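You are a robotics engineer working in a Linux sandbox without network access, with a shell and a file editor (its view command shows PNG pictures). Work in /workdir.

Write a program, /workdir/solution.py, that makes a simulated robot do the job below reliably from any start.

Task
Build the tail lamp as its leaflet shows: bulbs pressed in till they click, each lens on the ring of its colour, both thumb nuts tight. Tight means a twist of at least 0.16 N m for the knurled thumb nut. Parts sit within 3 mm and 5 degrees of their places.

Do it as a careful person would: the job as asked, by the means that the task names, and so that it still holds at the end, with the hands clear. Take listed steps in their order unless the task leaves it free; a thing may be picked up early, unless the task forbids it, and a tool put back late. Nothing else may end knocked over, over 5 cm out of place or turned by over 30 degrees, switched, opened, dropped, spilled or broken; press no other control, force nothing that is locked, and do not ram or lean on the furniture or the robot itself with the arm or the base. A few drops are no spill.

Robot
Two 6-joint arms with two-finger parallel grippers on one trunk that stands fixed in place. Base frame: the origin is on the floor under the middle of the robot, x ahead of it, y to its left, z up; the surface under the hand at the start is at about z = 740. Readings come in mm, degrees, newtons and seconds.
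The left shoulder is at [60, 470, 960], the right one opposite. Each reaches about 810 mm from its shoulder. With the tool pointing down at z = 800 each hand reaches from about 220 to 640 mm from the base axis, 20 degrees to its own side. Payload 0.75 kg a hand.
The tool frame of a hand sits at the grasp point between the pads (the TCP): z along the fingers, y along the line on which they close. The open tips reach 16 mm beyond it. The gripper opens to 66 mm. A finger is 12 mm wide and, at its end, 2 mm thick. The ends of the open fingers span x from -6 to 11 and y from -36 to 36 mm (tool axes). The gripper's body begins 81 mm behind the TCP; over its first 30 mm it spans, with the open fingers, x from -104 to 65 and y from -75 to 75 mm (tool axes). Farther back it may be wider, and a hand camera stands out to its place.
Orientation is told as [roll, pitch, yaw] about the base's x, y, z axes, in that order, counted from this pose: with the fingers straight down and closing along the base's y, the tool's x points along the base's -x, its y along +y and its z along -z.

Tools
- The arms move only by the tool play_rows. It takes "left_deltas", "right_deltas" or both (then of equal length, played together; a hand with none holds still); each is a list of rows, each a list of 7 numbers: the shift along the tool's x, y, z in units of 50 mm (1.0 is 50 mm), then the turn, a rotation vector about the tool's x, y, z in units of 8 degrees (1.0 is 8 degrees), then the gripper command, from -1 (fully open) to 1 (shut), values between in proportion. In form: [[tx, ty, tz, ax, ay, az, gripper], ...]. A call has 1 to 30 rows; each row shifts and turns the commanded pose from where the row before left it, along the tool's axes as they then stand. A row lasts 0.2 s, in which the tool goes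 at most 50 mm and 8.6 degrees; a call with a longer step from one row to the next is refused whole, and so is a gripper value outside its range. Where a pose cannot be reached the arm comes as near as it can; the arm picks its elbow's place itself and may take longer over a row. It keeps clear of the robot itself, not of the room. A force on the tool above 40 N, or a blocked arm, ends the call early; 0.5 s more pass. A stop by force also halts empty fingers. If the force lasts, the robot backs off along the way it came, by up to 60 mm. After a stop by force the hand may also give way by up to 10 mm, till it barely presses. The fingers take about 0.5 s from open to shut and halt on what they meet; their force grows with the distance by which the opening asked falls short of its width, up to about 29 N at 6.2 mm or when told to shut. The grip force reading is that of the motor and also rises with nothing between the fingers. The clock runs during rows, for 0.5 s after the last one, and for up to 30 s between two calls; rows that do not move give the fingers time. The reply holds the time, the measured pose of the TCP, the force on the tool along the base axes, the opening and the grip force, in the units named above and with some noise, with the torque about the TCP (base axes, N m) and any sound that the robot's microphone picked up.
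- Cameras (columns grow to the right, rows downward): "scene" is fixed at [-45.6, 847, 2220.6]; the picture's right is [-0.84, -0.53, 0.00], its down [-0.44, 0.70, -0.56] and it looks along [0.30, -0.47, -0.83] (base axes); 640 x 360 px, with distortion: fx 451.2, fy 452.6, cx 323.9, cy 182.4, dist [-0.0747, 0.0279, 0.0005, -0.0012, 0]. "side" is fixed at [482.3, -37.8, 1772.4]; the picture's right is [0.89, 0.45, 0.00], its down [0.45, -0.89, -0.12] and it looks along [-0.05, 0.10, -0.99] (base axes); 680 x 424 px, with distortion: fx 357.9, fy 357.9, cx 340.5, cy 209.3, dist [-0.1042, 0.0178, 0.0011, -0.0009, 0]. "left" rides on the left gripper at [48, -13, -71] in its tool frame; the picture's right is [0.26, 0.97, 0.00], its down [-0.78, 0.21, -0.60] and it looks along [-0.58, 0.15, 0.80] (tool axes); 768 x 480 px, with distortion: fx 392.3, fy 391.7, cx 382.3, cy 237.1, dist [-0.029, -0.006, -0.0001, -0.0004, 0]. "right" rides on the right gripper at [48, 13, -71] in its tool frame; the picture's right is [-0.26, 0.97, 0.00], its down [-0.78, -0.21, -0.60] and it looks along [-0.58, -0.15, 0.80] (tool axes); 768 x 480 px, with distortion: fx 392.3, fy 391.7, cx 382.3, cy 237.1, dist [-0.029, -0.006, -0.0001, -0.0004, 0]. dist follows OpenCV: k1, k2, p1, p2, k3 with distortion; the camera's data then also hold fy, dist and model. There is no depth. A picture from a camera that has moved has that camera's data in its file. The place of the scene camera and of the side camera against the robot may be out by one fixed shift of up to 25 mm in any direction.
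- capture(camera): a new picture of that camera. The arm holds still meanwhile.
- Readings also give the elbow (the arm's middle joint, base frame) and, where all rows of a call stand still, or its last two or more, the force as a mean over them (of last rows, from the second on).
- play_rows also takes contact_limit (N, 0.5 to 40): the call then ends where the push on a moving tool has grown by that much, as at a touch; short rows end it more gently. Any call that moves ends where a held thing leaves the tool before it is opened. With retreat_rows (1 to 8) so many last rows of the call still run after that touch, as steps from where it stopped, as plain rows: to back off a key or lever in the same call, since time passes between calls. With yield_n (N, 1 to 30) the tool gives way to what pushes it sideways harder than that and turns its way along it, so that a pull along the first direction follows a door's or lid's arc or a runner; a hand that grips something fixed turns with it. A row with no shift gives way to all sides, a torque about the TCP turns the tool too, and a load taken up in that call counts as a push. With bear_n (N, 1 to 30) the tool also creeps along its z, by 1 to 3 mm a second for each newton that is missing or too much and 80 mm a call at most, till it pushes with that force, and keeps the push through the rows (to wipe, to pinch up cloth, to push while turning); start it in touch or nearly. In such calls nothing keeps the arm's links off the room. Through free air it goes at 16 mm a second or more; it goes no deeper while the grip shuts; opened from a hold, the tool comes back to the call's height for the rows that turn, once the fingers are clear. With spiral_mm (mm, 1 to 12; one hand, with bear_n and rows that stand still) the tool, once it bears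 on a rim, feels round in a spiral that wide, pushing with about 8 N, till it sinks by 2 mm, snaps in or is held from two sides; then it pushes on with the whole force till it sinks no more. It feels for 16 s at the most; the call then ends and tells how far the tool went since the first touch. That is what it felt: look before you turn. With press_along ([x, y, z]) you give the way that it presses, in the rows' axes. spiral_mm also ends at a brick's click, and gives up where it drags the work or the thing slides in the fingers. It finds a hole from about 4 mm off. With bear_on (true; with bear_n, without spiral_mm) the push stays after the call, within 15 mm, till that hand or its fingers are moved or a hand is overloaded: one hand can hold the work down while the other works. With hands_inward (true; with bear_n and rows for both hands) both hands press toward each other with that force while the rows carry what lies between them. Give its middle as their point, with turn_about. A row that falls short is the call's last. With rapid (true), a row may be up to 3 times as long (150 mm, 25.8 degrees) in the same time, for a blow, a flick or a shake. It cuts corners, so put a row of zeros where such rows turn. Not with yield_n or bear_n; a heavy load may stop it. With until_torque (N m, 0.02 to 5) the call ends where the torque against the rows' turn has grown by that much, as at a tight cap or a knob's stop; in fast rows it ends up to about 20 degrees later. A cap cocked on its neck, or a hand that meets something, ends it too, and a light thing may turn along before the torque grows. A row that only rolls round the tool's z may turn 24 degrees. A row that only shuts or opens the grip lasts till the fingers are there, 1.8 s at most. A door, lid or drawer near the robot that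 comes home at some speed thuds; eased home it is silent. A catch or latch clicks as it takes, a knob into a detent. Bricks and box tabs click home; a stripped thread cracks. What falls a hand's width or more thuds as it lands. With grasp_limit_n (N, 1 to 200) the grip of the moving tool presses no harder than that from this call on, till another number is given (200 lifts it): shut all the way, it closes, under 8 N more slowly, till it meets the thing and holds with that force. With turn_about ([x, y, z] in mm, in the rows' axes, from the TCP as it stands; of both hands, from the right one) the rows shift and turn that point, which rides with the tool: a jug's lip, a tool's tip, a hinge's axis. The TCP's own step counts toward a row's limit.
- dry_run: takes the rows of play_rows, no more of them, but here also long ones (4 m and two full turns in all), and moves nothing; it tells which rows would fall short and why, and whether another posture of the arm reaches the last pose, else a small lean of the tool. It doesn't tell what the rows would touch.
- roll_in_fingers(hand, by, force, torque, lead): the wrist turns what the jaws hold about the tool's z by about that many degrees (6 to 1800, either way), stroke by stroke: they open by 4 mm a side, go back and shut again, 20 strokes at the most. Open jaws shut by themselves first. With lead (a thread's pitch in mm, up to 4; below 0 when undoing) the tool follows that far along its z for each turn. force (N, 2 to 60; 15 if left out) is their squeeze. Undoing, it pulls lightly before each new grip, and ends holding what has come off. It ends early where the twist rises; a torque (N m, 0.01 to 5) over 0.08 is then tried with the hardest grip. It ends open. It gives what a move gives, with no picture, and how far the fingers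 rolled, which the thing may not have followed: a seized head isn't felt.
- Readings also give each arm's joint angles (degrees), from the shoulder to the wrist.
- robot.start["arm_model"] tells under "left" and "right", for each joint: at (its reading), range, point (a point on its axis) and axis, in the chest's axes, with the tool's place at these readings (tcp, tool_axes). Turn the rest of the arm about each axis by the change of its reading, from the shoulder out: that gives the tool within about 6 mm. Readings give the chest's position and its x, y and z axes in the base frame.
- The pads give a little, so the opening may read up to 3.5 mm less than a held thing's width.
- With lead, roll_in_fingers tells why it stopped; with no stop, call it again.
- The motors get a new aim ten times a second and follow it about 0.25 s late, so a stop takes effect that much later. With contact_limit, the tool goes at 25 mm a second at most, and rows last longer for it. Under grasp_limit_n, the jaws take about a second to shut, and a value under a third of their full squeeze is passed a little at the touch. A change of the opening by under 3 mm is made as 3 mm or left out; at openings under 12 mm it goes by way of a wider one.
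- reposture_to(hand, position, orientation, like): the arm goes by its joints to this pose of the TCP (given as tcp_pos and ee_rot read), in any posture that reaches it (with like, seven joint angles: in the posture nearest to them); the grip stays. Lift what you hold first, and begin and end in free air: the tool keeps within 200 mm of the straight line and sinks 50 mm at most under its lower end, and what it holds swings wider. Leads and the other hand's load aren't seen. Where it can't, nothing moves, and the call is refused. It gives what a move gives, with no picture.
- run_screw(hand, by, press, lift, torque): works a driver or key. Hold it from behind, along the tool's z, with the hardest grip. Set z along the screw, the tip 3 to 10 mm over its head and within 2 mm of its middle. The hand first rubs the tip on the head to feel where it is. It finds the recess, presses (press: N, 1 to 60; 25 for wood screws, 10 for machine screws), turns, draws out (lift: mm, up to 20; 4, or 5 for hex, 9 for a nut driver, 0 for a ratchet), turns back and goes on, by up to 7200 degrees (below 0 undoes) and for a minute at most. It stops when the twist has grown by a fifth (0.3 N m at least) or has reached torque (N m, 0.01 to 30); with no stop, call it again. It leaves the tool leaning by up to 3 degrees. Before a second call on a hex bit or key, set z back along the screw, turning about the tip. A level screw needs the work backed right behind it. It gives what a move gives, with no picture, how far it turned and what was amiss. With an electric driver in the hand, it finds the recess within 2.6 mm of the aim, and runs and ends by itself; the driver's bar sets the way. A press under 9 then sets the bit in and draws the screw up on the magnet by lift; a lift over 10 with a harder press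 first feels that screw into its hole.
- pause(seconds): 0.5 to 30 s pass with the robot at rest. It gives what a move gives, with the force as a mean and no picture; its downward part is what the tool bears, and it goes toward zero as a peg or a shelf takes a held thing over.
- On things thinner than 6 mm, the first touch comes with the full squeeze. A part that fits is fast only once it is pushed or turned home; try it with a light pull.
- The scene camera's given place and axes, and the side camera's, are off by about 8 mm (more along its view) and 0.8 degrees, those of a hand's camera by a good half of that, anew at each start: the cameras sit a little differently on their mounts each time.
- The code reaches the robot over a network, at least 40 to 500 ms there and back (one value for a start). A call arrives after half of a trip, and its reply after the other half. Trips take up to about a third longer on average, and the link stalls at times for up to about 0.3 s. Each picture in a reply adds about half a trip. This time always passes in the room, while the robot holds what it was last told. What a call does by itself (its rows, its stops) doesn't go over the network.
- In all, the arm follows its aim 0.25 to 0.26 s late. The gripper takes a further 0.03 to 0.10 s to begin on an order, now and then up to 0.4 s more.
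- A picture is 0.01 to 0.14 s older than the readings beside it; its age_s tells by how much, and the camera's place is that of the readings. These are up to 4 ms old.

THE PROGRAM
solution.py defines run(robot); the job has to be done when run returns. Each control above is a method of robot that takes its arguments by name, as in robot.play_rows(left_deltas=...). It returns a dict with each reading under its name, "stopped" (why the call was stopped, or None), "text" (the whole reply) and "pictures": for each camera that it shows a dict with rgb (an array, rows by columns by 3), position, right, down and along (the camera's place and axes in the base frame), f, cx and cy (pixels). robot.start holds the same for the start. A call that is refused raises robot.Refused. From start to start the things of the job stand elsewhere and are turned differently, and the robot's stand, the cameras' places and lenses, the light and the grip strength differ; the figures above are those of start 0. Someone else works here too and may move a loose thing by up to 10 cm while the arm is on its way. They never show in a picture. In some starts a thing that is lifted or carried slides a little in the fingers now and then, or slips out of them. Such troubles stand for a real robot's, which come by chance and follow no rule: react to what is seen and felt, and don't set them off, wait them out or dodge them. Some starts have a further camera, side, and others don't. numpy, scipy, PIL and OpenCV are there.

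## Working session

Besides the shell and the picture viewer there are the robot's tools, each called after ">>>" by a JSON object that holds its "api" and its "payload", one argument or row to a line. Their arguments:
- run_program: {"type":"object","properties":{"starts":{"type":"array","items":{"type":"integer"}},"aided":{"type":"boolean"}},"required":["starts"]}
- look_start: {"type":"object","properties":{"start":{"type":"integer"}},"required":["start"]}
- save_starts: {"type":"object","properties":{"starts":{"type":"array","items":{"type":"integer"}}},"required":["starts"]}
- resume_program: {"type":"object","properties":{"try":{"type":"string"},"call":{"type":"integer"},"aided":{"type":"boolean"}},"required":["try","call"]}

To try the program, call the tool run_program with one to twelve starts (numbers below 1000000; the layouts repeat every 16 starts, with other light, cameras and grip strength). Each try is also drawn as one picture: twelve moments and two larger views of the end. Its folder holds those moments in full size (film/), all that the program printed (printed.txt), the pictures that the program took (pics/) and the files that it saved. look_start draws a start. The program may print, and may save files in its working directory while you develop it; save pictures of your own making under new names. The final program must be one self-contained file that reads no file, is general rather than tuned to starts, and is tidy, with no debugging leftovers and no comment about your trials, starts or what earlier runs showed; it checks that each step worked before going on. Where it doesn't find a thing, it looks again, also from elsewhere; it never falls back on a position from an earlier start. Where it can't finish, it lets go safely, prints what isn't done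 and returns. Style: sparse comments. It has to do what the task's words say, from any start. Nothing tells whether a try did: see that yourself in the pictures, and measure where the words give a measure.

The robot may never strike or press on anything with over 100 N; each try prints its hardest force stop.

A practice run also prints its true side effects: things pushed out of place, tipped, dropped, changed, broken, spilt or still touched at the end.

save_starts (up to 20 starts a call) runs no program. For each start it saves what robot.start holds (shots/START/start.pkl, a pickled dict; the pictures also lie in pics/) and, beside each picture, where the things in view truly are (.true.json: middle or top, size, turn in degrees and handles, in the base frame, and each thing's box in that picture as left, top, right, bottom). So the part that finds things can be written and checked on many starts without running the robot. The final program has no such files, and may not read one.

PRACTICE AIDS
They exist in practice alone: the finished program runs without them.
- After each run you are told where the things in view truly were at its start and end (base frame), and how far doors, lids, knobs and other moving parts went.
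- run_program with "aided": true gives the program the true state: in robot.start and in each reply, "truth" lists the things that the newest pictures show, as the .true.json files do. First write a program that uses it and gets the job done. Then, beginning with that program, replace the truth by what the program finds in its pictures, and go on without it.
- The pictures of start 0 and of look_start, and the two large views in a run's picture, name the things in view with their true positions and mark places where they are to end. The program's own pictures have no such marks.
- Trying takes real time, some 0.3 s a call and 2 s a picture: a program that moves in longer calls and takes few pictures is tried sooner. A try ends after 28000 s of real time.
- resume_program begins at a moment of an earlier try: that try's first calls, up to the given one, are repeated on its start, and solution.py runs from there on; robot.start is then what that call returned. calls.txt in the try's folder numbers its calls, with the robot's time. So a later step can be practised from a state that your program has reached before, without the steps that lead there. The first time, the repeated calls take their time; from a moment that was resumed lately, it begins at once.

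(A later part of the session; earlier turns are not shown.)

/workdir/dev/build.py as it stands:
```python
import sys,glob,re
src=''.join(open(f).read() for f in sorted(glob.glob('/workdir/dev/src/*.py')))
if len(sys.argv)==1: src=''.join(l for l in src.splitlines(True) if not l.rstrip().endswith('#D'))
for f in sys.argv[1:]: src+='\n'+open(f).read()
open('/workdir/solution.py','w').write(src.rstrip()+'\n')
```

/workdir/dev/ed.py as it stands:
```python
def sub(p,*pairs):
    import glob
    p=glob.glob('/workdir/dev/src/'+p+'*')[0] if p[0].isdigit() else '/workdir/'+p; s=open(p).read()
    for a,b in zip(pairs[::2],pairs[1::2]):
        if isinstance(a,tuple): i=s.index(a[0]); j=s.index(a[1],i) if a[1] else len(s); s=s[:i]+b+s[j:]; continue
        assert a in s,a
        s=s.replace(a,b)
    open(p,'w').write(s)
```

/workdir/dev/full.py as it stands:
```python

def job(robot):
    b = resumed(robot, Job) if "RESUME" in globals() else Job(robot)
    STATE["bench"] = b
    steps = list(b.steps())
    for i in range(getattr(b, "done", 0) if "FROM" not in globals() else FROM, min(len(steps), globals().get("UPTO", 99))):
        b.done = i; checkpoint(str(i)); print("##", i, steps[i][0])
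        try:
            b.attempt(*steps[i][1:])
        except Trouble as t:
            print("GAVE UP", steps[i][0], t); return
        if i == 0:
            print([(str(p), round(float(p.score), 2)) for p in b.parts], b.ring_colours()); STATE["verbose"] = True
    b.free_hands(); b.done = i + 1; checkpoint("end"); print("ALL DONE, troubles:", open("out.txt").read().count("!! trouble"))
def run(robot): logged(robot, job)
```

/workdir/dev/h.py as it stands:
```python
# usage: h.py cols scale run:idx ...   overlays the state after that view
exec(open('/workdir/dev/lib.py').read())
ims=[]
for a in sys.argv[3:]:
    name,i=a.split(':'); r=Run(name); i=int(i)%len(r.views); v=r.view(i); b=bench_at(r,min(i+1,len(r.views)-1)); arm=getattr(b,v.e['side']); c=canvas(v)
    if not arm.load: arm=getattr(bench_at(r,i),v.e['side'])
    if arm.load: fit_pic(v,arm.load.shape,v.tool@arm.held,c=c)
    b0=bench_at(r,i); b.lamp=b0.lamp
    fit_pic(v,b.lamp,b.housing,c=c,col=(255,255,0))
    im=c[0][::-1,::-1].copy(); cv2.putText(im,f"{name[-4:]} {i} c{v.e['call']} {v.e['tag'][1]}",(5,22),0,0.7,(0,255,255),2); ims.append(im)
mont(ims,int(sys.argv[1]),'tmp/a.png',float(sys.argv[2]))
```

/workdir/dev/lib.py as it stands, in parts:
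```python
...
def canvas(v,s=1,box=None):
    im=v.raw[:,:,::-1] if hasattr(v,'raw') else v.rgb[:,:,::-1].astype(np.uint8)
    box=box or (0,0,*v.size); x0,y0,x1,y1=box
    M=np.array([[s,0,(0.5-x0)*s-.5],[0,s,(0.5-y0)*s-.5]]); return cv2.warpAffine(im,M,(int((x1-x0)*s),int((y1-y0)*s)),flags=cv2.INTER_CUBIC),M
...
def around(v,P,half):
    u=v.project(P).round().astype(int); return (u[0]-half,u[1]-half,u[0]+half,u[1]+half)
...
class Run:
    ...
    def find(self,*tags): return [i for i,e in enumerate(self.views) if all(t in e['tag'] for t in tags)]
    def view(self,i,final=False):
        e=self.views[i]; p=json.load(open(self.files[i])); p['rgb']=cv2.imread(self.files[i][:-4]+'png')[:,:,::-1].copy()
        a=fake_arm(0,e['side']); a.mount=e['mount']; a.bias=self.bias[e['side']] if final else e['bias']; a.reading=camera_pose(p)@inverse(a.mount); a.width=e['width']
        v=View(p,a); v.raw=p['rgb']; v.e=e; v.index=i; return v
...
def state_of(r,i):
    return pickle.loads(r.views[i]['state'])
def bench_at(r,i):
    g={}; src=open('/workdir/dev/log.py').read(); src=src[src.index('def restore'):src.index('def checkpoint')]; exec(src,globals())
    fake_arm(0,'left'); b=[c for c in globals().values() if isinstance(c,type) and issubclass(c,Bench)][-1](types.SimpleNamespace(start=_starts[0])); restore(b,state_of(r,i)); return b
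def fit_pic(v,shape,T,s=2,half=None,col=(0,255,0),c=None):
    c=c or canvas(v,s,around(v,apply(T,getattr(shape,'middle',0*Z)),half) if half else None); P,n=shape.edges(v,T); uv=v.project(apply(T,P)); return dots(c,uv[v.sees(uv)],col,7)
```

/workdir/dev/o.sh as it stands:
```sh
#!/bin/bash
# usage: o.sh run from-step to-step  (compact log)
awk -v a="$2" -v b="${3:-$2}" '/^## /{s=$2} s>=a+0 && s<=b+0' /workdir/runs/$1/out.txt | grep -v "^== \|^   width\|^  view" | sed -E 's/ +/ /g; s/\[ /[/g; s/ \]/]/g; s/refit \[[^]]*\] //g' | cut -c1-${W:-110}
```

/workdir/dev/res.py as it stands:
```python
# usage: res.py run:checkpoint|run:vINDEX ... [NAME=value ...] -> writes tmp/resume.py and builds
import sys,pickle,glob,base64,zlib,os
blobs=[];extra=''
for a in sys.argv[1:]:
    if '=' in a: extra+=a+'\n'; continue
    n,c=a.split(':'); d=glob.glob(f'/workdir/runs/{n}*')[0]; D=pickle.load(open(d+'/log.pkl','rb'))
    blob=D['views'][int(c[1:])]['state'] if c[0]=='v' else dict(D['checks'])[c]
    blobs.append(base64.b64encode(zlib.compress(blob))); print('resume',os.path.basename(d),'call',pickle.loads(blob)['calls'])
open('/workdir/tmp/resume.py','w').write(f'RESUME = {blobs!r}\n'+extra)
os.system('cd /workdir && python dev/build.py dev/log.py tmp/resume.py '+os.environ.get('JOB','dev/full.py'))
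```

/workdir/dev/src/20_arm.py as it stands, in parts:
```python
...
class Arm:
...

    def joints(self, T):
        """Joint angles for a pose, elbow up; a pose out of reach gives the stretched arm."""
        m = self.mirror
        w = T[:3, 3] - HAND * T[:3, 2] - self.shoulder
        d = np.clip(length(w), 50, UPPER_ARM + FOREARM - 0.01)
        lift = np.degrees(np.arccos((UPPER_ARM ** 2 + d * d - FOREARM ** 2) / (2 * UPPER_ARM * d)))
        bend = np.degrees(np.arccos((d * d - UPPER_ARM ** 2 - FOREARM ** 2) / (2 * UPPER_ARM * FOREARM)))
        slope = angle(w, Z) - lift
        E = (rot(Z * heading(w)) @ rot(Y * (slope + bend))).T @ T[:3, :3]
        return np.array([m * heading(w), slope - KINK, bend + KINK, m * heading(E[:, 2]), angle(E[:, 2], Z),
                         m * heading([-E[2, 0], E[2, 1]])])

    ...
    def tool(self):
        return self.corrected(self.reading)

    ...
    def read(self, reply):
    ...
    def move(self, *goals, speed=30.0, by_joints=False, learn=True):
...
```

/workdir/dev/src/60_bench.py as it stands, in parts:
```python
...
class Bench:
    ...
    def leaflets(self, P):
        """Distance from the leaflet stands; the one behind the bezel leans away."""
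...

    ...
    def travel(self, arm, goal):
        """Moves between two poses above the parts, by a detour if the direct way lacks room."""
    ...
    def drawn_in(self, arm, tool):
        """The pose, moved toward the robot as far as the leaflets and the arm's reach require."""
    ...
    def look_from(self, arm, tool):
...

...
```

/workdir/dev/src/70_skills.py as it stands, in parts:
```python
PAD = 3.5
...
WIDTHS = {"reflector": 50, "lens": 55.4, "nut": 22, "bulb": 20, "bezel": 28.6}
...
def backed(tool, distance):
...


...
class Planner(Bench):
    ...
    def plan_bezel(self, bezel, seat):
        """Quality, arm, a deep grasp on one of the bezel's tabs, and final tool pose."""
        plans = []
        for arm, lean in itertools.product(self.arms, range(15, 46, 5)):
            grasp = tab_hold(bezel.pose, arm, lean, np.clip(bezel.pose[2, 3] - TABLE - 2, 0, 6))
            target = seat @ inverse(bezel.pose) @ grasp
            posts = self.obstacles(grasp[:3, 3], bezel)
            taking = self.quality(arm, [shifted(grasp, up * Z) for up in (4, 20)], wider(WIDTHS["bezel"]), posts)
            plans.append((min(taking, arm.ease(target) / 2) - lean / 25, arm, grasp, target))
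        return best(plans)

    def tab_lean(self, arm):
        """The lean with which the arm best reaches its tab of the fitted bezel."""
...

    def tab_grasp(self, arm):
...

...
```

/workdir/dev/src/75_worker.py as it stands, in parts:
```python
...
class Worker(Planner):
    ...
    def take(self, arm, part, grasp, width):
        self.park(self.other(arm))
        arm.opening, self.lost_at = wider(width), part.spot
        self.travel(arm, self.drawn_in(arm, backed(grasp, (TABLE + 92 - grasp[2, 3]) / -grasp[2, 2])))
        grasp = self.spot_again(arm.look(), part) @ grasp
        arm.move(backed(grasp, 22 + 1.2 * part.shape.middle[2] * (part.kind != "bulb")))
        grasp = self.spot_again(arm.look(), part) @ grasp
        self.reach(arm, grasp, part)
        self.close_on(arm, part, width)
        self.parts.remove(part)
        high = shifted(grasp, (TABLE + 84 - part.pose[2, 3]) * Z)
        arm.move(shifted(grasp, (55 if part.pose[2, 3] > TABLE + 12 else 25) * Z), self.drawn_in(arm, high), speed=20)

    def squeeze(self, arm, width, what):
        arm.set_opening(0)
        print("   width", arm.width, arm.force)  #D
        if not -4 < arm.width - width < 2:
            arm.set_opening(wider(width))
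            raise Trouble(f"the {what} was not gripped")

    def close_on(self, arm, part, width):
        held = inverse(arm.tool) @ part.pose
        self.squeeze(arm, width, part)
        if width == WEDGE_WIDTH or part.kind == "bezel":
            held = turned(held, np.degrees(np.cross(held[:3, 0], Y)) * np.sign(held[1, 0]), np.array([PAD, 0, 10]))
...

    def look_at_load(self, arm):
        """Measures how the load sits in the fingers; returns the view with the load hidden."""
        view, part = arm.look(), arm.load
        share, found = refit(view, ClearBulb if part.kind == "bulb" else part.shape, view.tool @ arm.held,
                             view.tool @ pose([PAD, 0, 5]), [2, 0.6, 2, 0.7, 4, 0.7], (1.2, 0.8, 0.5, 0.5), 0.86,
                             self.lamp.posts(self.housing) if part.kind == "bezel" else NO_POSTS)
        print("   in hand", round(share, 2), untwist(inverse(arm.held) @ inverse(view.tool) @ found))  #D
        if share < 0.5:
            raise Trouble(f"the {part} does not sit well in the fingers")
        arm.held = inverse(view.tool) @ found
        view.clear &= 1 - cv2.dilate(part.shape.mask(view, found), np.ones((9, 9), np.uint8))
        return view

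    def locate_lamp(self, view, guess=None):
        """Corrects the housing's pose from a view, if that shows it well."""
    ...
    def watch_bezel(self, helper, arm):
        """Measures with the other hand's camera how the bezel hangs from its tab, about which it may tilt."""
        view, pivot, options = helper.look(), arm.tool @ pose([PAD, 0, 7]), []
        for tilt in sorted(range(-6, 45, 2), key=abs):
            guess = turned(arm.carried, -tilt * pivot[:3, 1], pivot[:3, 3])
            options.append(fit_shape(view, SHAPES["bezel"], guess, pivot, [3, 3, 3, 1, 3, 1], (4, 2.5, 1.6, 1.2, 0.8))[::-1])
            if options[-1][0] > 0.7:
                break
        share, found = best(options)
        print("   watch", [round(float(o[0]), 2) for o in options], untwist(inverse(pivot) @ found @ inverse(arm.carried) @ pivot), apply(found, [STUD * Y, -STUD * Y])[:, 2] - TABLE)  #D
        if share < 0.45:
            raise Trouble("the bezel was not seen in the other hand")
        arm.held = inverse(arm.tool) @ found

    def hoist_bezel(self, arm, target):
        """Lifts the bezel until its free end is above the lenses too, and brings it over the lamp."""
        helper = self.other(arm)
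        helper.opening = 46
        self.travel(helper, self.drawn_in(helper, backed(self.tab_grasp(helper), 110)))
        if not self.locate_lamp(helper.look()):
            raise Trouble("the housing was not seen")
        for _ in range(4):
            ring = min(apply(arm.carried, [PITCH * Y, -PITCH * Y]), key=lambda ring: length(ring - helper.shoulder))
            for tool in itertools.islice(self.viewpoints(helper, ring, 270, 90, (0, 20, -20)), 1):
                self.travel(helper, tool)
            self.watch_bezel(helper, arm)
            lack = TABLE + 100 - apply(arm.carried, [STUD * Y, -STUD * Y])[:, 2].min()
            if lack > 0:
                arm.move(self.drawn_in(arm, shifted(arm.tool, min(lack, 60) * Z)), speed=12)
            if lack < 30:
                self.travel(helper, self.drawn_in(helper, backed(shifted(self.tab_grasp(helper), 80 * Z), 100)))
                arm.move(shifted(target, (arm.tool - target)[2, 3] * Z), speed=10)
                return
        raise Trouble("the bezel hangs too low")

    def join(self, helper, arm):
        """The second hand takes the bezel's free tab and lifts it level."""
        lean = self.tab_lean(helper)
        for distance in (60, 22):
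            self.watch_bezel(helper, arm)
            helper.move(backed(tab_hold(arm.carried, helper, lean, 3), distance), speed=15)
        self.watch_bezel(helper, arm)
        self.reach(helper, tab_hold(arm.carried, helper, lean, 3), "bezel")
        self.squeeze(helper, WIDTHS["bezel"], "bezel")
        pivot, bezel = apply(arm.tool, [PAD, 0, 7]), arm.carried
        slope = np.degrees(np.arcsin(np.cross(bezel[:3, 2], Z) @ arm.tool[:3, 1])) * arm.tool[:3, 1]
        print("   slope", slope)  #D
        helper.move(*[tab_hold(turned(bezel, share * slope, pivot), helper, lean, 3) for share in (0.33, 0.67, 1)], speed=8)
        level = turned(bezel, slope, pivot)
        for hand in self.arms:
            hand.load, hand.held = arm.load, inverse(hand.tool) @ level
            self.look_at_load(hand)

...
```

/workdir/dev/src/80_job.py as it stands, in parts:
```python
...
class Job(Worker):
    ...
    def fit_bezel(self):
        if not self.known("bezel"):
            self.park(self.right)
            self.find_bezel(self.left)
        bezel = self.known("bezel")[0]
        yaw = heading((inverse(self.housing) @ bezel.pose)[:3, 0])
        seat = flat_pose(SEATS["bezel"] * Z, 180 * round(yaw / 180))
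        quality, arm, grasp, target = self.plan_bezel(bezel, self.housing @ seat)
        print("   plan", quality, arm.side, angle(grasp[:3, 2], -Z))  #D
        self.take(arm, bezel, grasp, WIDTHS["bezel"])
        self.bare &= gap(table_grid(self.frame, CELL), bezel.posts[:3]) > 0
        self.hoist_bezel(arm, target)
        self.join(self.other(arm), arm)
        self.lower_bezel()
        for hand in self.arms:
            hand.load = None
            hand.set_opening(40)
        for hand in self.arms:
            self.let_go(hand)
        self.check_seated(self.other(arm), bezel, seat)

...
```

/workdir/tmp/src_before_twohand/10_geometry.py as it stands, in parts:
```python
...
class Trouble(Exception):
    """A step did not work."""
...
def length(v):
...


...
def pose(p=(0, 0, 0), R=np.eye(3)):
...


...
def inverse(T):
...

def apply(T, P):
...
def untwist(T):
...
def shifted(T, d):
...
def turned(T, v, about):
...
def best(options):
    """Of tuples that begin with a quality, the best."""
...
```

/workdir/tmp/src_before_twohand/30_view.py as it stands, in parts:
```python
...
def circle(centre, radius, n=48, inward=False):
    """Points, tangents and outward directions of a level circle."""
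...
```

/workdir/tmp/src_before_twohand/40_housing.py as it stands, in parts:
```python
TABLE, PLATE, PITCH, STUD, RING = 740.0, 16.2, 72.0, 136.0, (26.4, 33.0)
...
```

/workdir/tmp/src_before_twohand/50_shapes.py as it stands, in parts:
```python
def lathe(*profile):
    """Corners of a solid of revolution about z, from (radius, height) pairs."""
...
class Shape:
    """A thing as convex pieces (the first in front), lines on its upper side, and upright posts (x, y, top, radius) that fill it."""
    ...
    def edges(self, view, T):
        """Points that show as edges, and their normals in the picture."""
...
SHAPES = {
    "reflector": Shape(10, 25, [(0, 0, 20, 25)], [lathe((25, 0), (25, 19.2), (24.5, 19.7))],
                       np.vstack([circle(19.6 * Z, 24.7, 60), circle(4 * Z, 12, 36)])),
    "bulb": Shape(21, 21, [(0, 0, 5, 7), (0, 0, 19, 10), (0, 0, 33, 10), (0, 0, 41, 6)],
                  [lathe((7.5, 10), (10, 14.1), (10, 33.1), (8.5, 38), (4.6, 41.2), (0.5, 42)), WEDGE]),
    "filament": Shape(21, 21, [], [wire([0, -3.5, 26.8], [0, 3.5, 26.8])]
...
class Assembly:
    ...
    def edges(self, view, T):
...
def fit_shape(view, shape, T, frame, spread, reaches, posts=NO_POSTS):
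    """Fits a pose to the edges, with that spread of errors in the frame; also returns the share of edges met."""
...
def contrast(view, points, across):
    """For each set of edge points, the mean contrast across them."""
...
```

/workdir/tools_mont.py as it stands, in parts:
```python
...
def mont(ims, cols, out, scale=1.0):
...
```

View /workdir/tmp/a.png

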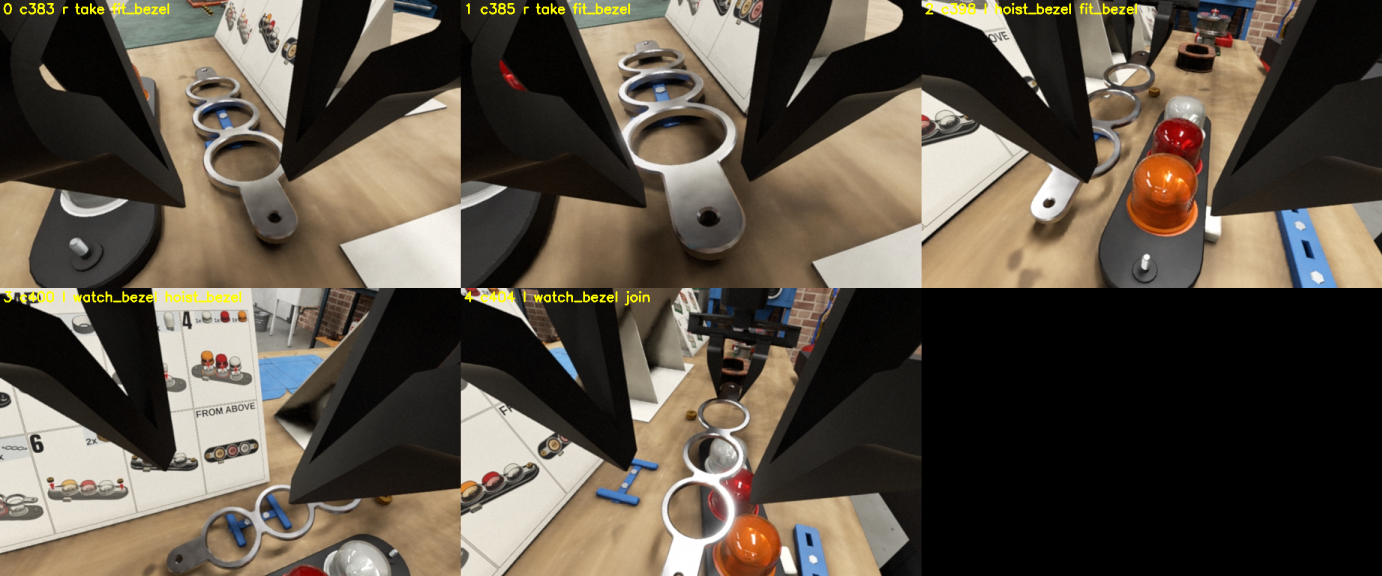

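```bash
cd /workdir && cat > dev/w1.py <<'E'
exec(open('/workdir/dev/lib.py').read())
r=Run('023_start34'); ims=[]
held=state_of(r,2)['arms']['right']['held']
for i in (2,3,4):
    v=r.view(i); b=bench_at(r,i); arm=b.right; arm.held=held; pivot=arm.tool@pose([PAD,0,7]); options=[]; t=time.time()
    for tilt in range(-6,45,2):
        guess=turned(arm.carried,tilt*pivot[:3,1],pivot[:3,3])
        options.append(fit_shape(v,SHAPES["bezel"],guess,pivot,[3,3,3,1,3,1],(4,2.5,1.6,1.2,0.8))[::-1])
    s,f=best(options); print([round(float(o[0]),2) for o in options],untwist(inverse(pivot)@f@inverse(arm.carried)@pivot),apply(f,[STUD*Y,-STUD*Y])[:,2]-TABLE,time.time()-t)
    ims.append(fit_pic(v,SHAPES['bezel'],f,1)[0][::-1,::-1])
mont(ims,3,'tmp/a.png',0.62)
E
python dev/w1.py
```

```text
[0.37, 0.34, 0.3, 0.31, 0.29, 0.43, 0.41, 0.44, 0.51, 0.85, 0.72, 0.56, 0.59, 0.5, 0.4, 0.38, 0.41, 0.35, 0.33, 0.35, 0.35, 0.35, 0.3, 0.26, 0.3, 0.29] [ 1.34  0.07  0.22 -0.12 12.76  0.55] [23.12 83.9 ] 0.3084080219268799
[0.23, 0.25, 0.3, 0.25, 0.26, 0.23, 0.3, 0.33, 0.95, 0.96, 0.97, 0.5, 0.48, 0.45, 0.44, 0.41, 0.36, 0.3, 0.3, 0.3, 0.24, 0.28, 0.24, 0.23, 0.21, 0.22] [-0.6  -0.04 -0.56 -0.05 12.88  0.09] [23.84 85.17] 0.2730245590209961
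[0.34, 0.31, 0.3, 0.29, 0.34, 0.33, 0.4, 0.41, 0.47, 0.91, 0.91, 0.93, 0.57, 0.5, 0.46, 0.45, 0.44, 0.41, 0.43, 0.43, 0.44, 0.43, 0.4, 0.38, 0.39, 0.41] [ 0.72 -0.17  0.08 -0.09 14.58  0.33] [ 43.78 110.62] 0.2888014316558838
```

View /workdir/tmp/a.png

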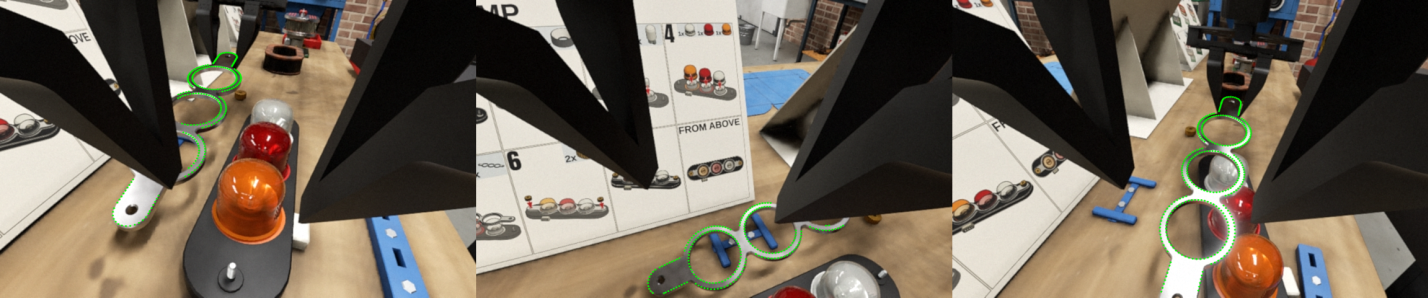

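```bash
cd /workdir && python - <<'E'
exec(open('dev/ed.py').read())
sub('75','turned(arm.carried, -tilt * pivot','turned(arm.carried, tilt * pivot','range(-6, 45, 2)','range(-30, 50, 2)','options[-1][0] > 0.7:','options[-1][0] > 0.8:','if share < 0.45:\n            raise Trouble("the bezel was not seen','if share < 0.65:\n            raise Trouble("the bezel was not seen',
'[round(float(o[0]), 2) for o in options], untwist(inverse(pivot)','round(share, 2), len(options), untwist(inverse(pivot)',
('        high = shifted(grasp, (TABLE + 84','    def squeeze'),'''        arm.move(shifted(grasp, (55 if part.pose[2, 3] > TABLE + 12 else 25) * Z),
                 self.raised(arm, grasp, TABLE + 84 - part.pose[2, 3]), speed=20)

    def raised(self, arm, tool, height):
        """A higher pose clear of the leaflets. The bezel swings about its free end, which may still be down."""
        high = shifted(tool, height * Z)
        shift = (self.drawn_in(arm, high) - high)[:3, 3]
        if arm.load.kind != "bezel":
            return shifted(high, shift)
        lever = (high[:3, 3] - apply(high @ arm.held, 4 * Z)) * [2, 2, 0]
        return shifted(turned(high, np.degrees(np.cross(lever, shift)) / (lever @ lever), high[:3, 3]), shift)

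''',
('        helper.opening = 46\n        self.travel(helper, self.drawn_in(helper, backed(self.tab_grasp(helper), 110)))','    def join'),'''        helper.opening = 56
        if not self.locate_lamp(self.look_from(helper, self.drawn_in(helper, backed(self.tab_grasp(helper), 110)))):
            raise Trouble("the housing was not seen")
        helper.move(self.drawn_in(helper, backed(shifted(self.tab_grasp(helper), 70 * Z), 130)))
        for _ in range(5):
            self.watch_bezel(helper, arm)
            lack = TABLE + 98 - apply(arm.carried, [STUD * Y, -STUD * Y])[:, 2].min()
            if lack < 8:
                target = self.housing @ target
                return arm.move(shifted(target, (arm.tool - target)[2, 3] * Z), speed=10)
            arm.move(self.raised(arm, arm.tool, min(lack + 4, 90)), speed=12)
        raise Trouble("the bezel hangs too low")

''',
'''        lean = self.tab_lean(helper)
''','''        lean, helper.opening = self.tab_lean(helper), 44
''')
sub('80','''        self.take(arm, bezel, grasp, WIDTHS["bezel"])''','''        target = inverse(self.housing) @ target
        self.take(arm, bezel, grasp, WIDTHS["bezel"])''')
sub('70','TABLE - 2, 0, 6)','TABLE - 2, 0, 5)')
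E
python dev/res.py 022_start32:10 022_start34:10 022_start35:10 UPTO=11 TRIES=1
```

```text
resume 022_start32 call 462
resume 022_start34 call 381
resume 022_start35 call 434
```

>>> {"api": "resume_program", "payload": {
  "try": "022_start34",
  "call": 381
}}

```text
start 34: the program ran to its end; ended at 664 s after 62 calls; force stops 0; side effects: none; picture: runs/024_start34/film.png
truly, at the start (base frame, mm): tail lamp housing middle [407.0, 1.0, 757.0], turned -94.0 degrees; lamp reflector middle [317.0, 224.0, 750.0], turned 40.0 degrees; orange lens middle [408.0, -372.0, 765.0], turned 90.0 degrees; lamp reflector middle [478.0, 229.0, 750.0], turned -36.0 degrees; red lens middle [292.0, -206.0, 765.0], turned -159.0 degrees; lamp reflector middle [403.0, 315.0, 750.0], turned -94.0 degrees; white lens middle [309.0, -351.0, 765.0], turned -32.0 degrees; chrome bezel middle [530.0, -23.0, 752.0], turned -95.0 degrees; wedge bulb middle [466.0, 319.0, 750.0], turned -58.0 degrees; wedge bulb middle [268.0, -61.0, 750.0], turned -149.0 degrees; wedge bulb middle [247.0, 15.0, 750.0], turned -94.0 degrees; knurled thumb nut middle [468.0, -229.0, 747.0], turned -116.0 degrees; knurled thumb nut middle [221.0, -336.0, 747.0], turned 146.0 degrees; tail lamp leaflet middle [698.0, 119.0, 873.0], turned -96.0 degrees; kit box leaflet middle [627.0, -403.0, 873.0], turned 85.0 degrees; dirty filter middle [383.0, -527.0, 762.0], turned -92.0 degrees
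truly, at the end (base frame, mm): tail lamp housing middle [412.0, -5.0, 757.0], turned -94.0 degrees; lamp reflector middle [413.0, -77.0, 766.0], turned -37.0 degrees; orange lens middle [425.0, 68.0, 781.0], turned -164.0 degrees; red lens middle [419.0, -4.0, 781.0], turned -99.0 degrees; white lens middle [413.0, -76.0, 781.0], turned 30.0 degrees; chrome bezel middle [419.0, -5.0, 763.0], turned -94.0 degrees; wedge bulb middle [413.0, -77.0, 779.0], turned 86.0 degrees; knurled thumb nut middle [468.0, -229.0, 747.0], turned -116.0 degrees; knurled thumb nut middle [221.0, -336.0, 747.0], turned 146.0 degrees; dirty filter middle [383.0, -527.0, 762.0], turned -92.0 degrees; wing nut middle [338.0, -698.0, 873.0], turned -95.0 degrees; air cleaner lid middle [332.0, -758.0, 866.0], turned -95.0 degrees; kit box leaflet middle [627.0, -403.0, 873.0], turned 85.0 degrees; new filter middle [332.0, -758.0, 836.0], turned -95.0 degrees
truly, parts that move: blue kit box left lid wing turns from 90 (shut) to 0 (open) degrees: 0 at the start, 0 to 0 on the way, 0 at the end; blue kit box lid flap turns from 90 (shut) to 0 (open) degrees: 0 at the start, 0 to 0 on the way, 0 at the end
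== checkpoint end call 443 view 11 clock 663.6
ALL DONE, troubles: 0
calls 443 pictures 11 clock 663.6 real 141 cpu 3
```

```bash
cd /workdir && W=170 dev/o.sh $(ls runs | tail -1) 10
```

```text
## 10 bezel
 plan 5.4 right 15.000000000427692
 spot bezel None 0.87 0.87 [0.45 -0.01 -0.6]
 spot bezel None 0.79 0.79 [-0.05 -0.55 0.22]
 grasp error [-0.26 0.03 0.68 0.43 0.06 -0.11] [1.9 0.2 0.]
 lamp 0.75 [0.19 0.68 0.1 0.04 -0.01 -0.05]
 watch 0.85 7 [0.49 -0.43 0.95 -0.18 7.55 0.37] [47.17 82.53]
 watch 0.84 1 [0.76 0.2 -0.23 0.07 0.3 0.14] [93.05 131.73]
 watch 0.87 1 [-0.75 -0.16 0.06 -0.4 -0.01 -0.19] [98.26 132.57]
 watch 0.81 1 [-1.32 0.55 -0.07 0.17 -0.33 0.01] [100.13 132.9]
 watch 0.82 1 [1.5 -0.38 -1.34 -0.14 0.77 -0.06] [97.58 133.98]
 grasp error [0.29 0.04 1.25 0.17 -0.2 0.14] [-1.2 0.2 -0.7]
 slope [7.62 -1. -0.01]
 in hand 0.89 [-0.37 1.7 -0.25 -1.71 0.19 0.02]
 in hand 0.93 [-0.43 -0.58 -2.73 -1.94 0.09 -0.16]
 holes [array([18.23, 0.44, 8.97]), array([18.66, 0.64, 5.37])] [20.38 24.51]
 both 78 [-0.34 -1.32 0.44] [-0.92 -0.73 -1.91] [1. -0.4 -0.7] [-0.3 0.3 2.7]
 both 68 [-1.14 -0.7 -0.53] [-1.94 0.5 -1.47] [2.1 -0.4 -2.7] [-0.7 -1.2 -1.6]
 both 58 [-1.1 -1.21 -0.44] [0.91 -0.93 -0.07] [-0.1 1.5 -0.6] [0. -0.3 2.1]
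 both 48 [-0.27 -0.56 -0.93] [1.32 -0.34 -0.4] [-1.5 2.1 0.3] [-0.8 -0.8 1.8]
 both 42 [-0.29 -0.6 -1.2] [0.55 -0.41 -0.29] [2.9 0. -0.5] [-1.4 -1.1 1.6]
 both 38 [0.22 -0.58 -0.13] [0.73 -0.28 0.38] [-1.2 1.7 1.8] [-2.2 -2.6 -1.1]
 both 27 [-0.03 0.05 -1.35] [-0.55 0.52 0.16] [1.1 0. 1.5] [-0.8 -1. 1.6]
 both [20.38 24.51] [-0.51 0.36 -3.26] [-0.17 0.93 0.24] [0.3 0.3 1.4] [0.7 -0.6 1.2]
 lamp 0.72 [2.29 0.23 -0.95 0.03 -0. 1.31]
 seated 0.91 [0.23 1.2 0.25 0.29 0.1 0.]
ALL DONE, troubles: 0
```

```bash
cd /workdir && python dev/res.py 022_start32:10 022_start38:10 022_start44:10 UPTO=12 TRIES=1
```

```text
resume 022_start32 call 462
resume 022_start38 call 559
resume 022_start44 call 415
```

>>> {"api": "resume_program", "payload": {
  "try": "022_start32",
  "call": 462
}}

```text
start 32: the program ran to its end; ended at 973 s after 91 calls; force stops 0; side effects: none; picture: runs/025_start32/film.png
truly, at the start (base frame, mm): tail lamp housing middle [496.0, 61.0, 757.0], turned -92.0 degrees; lamp reflector middle [423.0, 276.0, 750.0], turned 88.0 degrees; orange lens middle [574.0, -297.0, 765.0], turned 123.0 degrees; lamp reflector middle [515.0, 296.0, 750.0], turned -14.0 degrees; red lens middle [330.0, -144.0, 765.0], turned 9.0 degrees; lamp reflector middle [603.0, 305.0, 750.0], turned 42.0 degrees; white lens middle [427.0, -238.0, 765.0], turned 146.0 degrees; chrome bezel middle [612.0, 57.0, 752.0], turned -92.0 degrees; wedge bulb middle [444.0, 404.0, 750.0], turned 142.0 degrees; wedge bulb middle [524.0, 369.0, 750.0], turned -45.0 degrees; wedge bulb middle [321.0, 137.0, 750.0], turned 105.0 degrees; knurled thumb nut middle [401.0, -114.0, 747.0], turned -56.0 degrees; knurled thumb nut middle [411.0, 27.0, 747.0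], turned 27.0 degrees
truly, at the end (base frame, mm): 
truly, parts that move: blue kit box left side turns from 90 (shut) to 0 (open) degrees: 0 at the start, 0 to 0 on the way, 0 at the end; blue kit box left lid wing turns from 90 (shut) to 0 (open) degrees: 0 at the start, 0 to 0 on the way, 0 at the end
!! trouble: the nut was not gripped
GAVE UP starting the left nut the nut was not gripped
calls 553 pictures 15 clock 972.9 real 212 cpu 5
```

```bash
cd /workdir && W=150 dev/o.sh $(ls runs | tail -1) 10 11
```

```text
## 10 bezel
 plan -1.3922125264982212 left 35.000000000163645
 spot bezel None 0.87 0.87 [-0.08 -0.58 -0.41]
 spot bezel None 0.82 0.82 [0.65 -1.91 0.1]
 grasp error [0.86 -0.46 2.3 -0.45 -0.29 0.53] [-3.6 1. 0.]
 lamp 0.71 [0.02 0.26 -0.15 -0.05 -0. 0.09]
 watch 0.9 5 [0.71 -0.15 -1.73 -0.37 4.44 0.07] [84.98 64.98]
 watch 0.96 1 [0.54 0.08 0.45 -0.1 -0.04 0.13] [114.18 91.3]
 watch 0.96 1 [0.65 -0.22 0.1 -0.19 -0.15 0.04] [116.51 99.85]
 watch 0.89 1 [-0.77 -0.29 -0.34 0.17 0.03 -0.07] [117.24 100.42]
 watch 0.86 1 [0.29 0.22 -0. -0.18 0.18 0.22] [117.12 99.45]
 grasp error [0.04 0.71 -0.03 0.52 0.21 -0.31] [-3.2 -2. -0.8]
 slope [-3.72 0.06 -0.03]
 in hand 0.91 [-0.74 0.51 -5.16 2.73 0.1 -0.33]
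 in hand 0.91 [-0.32 -3.45 -1.22 1.85 1.93 -0.06]
 holes [array([16.62, -0.3 , 0.07]), array([18.55, -0.25, 7.86])] [25.52 20.37]
 both 78 [-1.55 -1.4 -4.47] [-2.21 1.19 -1.55] [-0.7 0.9 0.9] [1.4 -0.4 -1.]
 both 68 [-1.82 -2.08 -1.25] [-2.09 1.34 -1.72] [-0.2 2. 1.] [2.3 -0.7 -1.5]
 both 58 [-1.37 -1.89 -1.88] [-2.39 0.45 -2.46] [-0.2 1.5 0.4] [0.8 -0.5 1.3]
 both 48 [-0.65 -1.29 -0.89] [-1.14 1.19 -1.28] [-2.7 3.4 1.9] [-0.5 -2. 0.8]
 both 42 [-0.88 -1.4 -0.35] [-1.3 1.23 -0.87] [-0.7 2.1 1.2] [-0.8 -3.1 0.3]
 both 38 [-0.54 -1.14 -0.11] [-1.72 1.49 -0.49] [3.7 1. -1.1] [1.5 -2.3 -2.1]
 both 27 [-0.62 -2.16 -0.09] [-1.38 0.47 -1.3] [-3.4 4.4 1.1] [0.1 -3. -0.7]
 both [25.52 20.37] [-0.82 -2.59 0.45] [-1.9 0.18 -3.03] [-2.1 2.9 0.6] [-1.4 -2.5 3.2]
 lamp 0.78 [0.95 0.99 0.09 -0.02 0.01 0.07]
 seated 0.91 [-0.21 0.02 0.02 -0.19 0.6 0.]
## 11 starting the left nut
 plans [(-99.0, 1.0), (4.4, 0.91)]
 spot nut None 0.83 0.83 [0.33 -0.54 -0.]
 spot nut None 0.78 0.79 [-0.01 -0.02 0.]
 grasp error [0.56 -0.56 -0.82 -0.09 -0.43 -0.24] [-1.9 1.5 -1.2]
 in hand 0.91 [1.65 -1.45 -1.61 -2.95 -2.4 0.06]
 lamp 0.81 [0.03 1.05 -0.25 0. 0.02 0.19]
 in hand 0.95 [0.36 -0.26 -0.47 -0.84 -0.74 0.01]
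 lamp 0.62 [2.39 -2.14 -1.6 -0.62 0.08 1.46]
 entry [-0.07 0.05 -0.14 -0.24 -0.03 0.17] [1.3 -0.8 -0.5]
 stroke False 0.15 150 21.7 0.01 36.9
!! trouble: the nut was not gripped
GAVE UP starting the left nut the nut was not gripped
```

```bash
cd /workdir; ls runs | tail -3; python dev/h.py 2 0.9 025_start32:-2 025_start32:-1; python - <<'E'
import pickle,numpy as np
np.set_printoptions(precision=2,suppress=True,linewidth=200)
D=pickle.load(open('/workdir/runs/025_start32/log.pkl','rb'))
for j in D['joints'][-14:]: print(j[0],j[1][0],j[2],j[3],j[4],j[6],j[7],j[8],j[9])
E
ls runs/025_start32/film
```

```text
023_start34
024_start34
025_start32
539 l move insert 4 [32.58 40.98 68.2  -3.82 69.71 -5.71] [ 0.4 -1.1  1. ] [0.08 0.08 0.01] 21.8
540 l move insert 4 [32.38 44.77 70.22 -3.8  64.22 -5.68] [ 0.5 -0.6  0.7] [ 0.06  0.07 -0.01] 21.8
542 l move insert 3 [32.84 45.05 70.6  -3.82 63.48 -5.27] [ 0.3 -0.4  1.4] [0.06 0.08 0.03] 21.8
543 l move insert 2 [32.82 45.32 70.79 -3.83 63.01 -5.36] [-0.1  0.   1.4] [0.04 0.11 0.02] 21.8
544 l settle insert 2 [32.82 45.37 70.71 -3.95 63.14 -5.3 ] [ 2.5 -1.6 -0.5] [-0.07 -0.08 -0.01] 21.8
545 l settle insert 2 [32.82 45.37 70.71 -3.95 63.14 -5.3 ] [ 2.2 -1.3 -1.5] [-0.06 -0.03  0.  ] 21.8
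546 l settle insert 2 [32.8  45.27 70.81 -4.06 63.11 -5.37] [ 1.3 -0.8 -0.5] [-0.11 -0.06  0.02] 21.8
547 l move insert 4 [32.82 45.6  71.19 -4.08 62.31 -5.3 ] [ 0.7 -0.4  4. ] [0.02 0.13 0.05] 21.8
548 l set_opening squeeze 3 [32.81 45.62 71.16 -4.08 62.32 -5.3 ] [ 0.07 -0.38  3.5 ] [0.02 0.12 0.  ] 21.8
549 l roll_to stroke 11 [  32.23   45.69   71.18   -4.26   61.67 -150.03] [ 3.4 -0.2  5.4] [ 0.03 -0.03  0.01] 21.7
550 l set_opening stroke 3 [  32.65   45.76   71.14   -4.19   61.95 -150.15] [0.27 0.12 1.52] [-0.05 -0.08 -0.04] 31.6
551 l roll_to start_nut 14 [ 32.67  45.73  71.5   -4.13  61.92 119.52] [-1.4  0.7  0.4] [ 0.04 -0.02 -0.01] 31.6
552 l set_opening squeeze 3 [ 32.67  45.77  71.45  -4.13  61.97 120.13] [-1.01  0.85  0.89] [-0.05 -0.04 -0.02] 0.0
553 l set_opening squeeze 3 [ 32.67  45.77  71.45  -4.13  61.97 120.13] [-0.78  0.84  0.69] [-0.07  0.01  0.  ] 36.0
00_0s.png
01_35s.png
02_82s.png
03_125s.png
04_172s.png
05_242s.png
06_308s.png
07_424s.png
08_583s.png
09_727s.png
10_851s.png
11_973s.png
```

View /workdir/tmp/a.png

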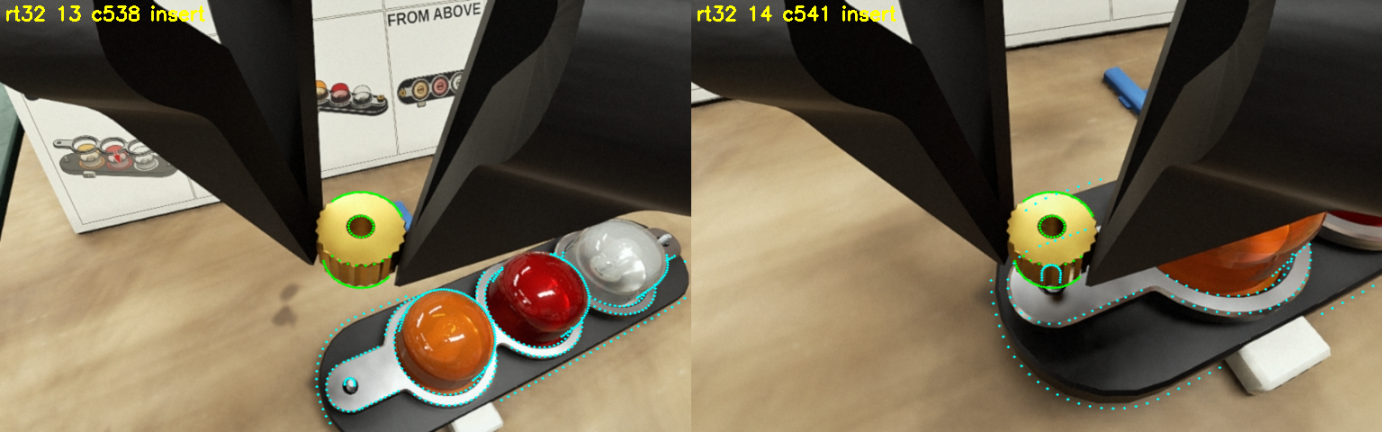

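```bash
cd /workdir && cat > dev/n1.py <<'E'
exec(open('/workdir/dev/lib.py').read())
ims=[]
for n in ('025_start32','022_start35','022_start39'):
    r=Run(n); idx=[i for i in r.find('look_at_load','insert','start_nut')][:2]
    for i in idx:
        v=r.view(i); b=bench_at(r,idx[0]); arm=getattr(b,v.e['side']); T=v.tool@arm.held
        b1=bench_at(r,idx[0]+1); T1=v.tool@getattr(b1,v.e['side']).held
        y=max((STUD,-STUD),key=lambda y:-length(apply(b.housing,[0,y,0])-arm.shoulder))
        c=canvas(v,2.6,around(v,apply(T,0*Z),85)); fit_pic(v,SHAPES['nut'],T,c=c,col=(255,0,255)); fit_pic(v,SHAPES['nut'],T1,c=c)
        if i!=idx[0]: fit_pic(v,SHAPES['stud'],b1.housing@pose([0,y,16]),c=c,col=(255,255,0)); ims.append(c[0][::-1,::-1])
        else:
            c=canvas(v,5.5,around(v,apply(b1.housing,[0,y,27]),40)); fit_pic(v,b1.lamp,b1.housing,c=c,col=(255,255,0)); ims.append(cv2.resize(c[0][::-1,::-1],(442,442)))
mont(ims[0::2]+ims[1::2],3,'tmp/a.png',1.0)
E
python dev/n1.py
```

```text
(no output)
```

View /workdir/tmp/a.png

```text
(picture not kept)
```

```bash
cd /workdir && cat > dev/n2.py <<'E'
exec(open('/workdir/dev/lib.py').read())
ims=[]
V=[]
for n in ('025_start32','022_start35','022_start39','021_start10'):
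    r=Run(n)
    for i in r.find('take','start_nut'):
        v=r.view(i); b=bench_at(r,i); nuts=[p for p in b.parts if p.kind=='nut']
        p=min(nuts,key=lambda p:length(p.spot-v.tool[:3,3])); V.append((v,p.pose))
top=Shape(7,11,[(0,0,14.5,11)],lines=np.vstack([circle(14.5*Z,11,48),circle(14.5*Z,3.4,24)]))
F=[fit_shape(v,top,T,T,[3,3,0.01,.01,.01,.01],(2,1.2,0.8,0.5))[0] for v,T in V]
for z0 in np.arange(0,5.1,0.5):
    s=Shape(7,11,[(0,0,14.5,11)],[lathe((11,z0),(11,14.5))])
    out=[]
    for (v,_),T in zip(V,F):
        P,nn=s.edges(v,T); k=P[:,2]<z0+0.1; out.append(contrast(v,apply(T,P[k])[None],nn[k]*0.8)[0])
    print(z0,np.round(np.mean(out),1),np.round(out[1::2],0))
for (v,_),T in list(zip(V,F))[1::2][:6]:
    c=canvas(v,3,around(v,apply(T,7*Z),55)); fit_pic(v,SHAPES['nut'],T,c=c); ims.append(c[0][::-1,::-1])
r=Run('022_start32')
for i in (111,):
    v=r.view(i); b=bench_at(r,i)
    for p in b.parts:
        if p.kind=='nut': ims.append(canvas(v,6,around(v,apply(p.pose,7*Z),27))[0][::-1,::-1])
mont([cv2.resize(i,(330,330)) for i in ims],4,'tmp/a.png',1.0)
E
python dev/n2.py; python - <<'E'
import json,glob
t=json.load(open(glob.glob('/workdir/shots/0/pics/*side.true.json')[0]))
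print([x for x in (t if isinstance(t,list) else t['things']) if 'nut' in x['name']][0])
E
```

```text
0.0 10.4 [ 8.  9.  9.  8.  8. 10.  7.  9.]
0.5 11.5 [ 9. 10. 10.  9.  9. 11.  8. 10.]
1.0 12.6 [10. 12. 11. 10. 10. 12.  9. 11.]
1.5 13.9 [11. 13. 12. 12. 12. 13. 10. 13.]
2.0 15.0 [12. 15. 13. 14. 13. 15. 11. 14.]
2.5 15.8 [13. 16. 14. 15. 13. 15. 12. 15.]
3.0 16.1 [14. 16. 15. 15. 13. 16. 13. 16.]
3.5 16.0 [14. 16. 15. 14. 13. 16. 13. 15.]
4.0 15.4 [13. 14. 14. 13. 12. 15. 12. 15.]
4.5 14.5 [12. 13. 13. 11. 11. 14. 11. 14.]
5.0 13.3 [11. 11. 11.  9. 10. 13. 10. 12.]
{'name': 'knurled thumb nut', 'centre': [401.0, -114.0, 747.0], 'size': [22.0, 22.0, 15.0], 'yaw': -56.0, 'tilt': 0, 'foot_top_z': [740.0, 755.0], 'box': [297, 260, 305, 269]}
```

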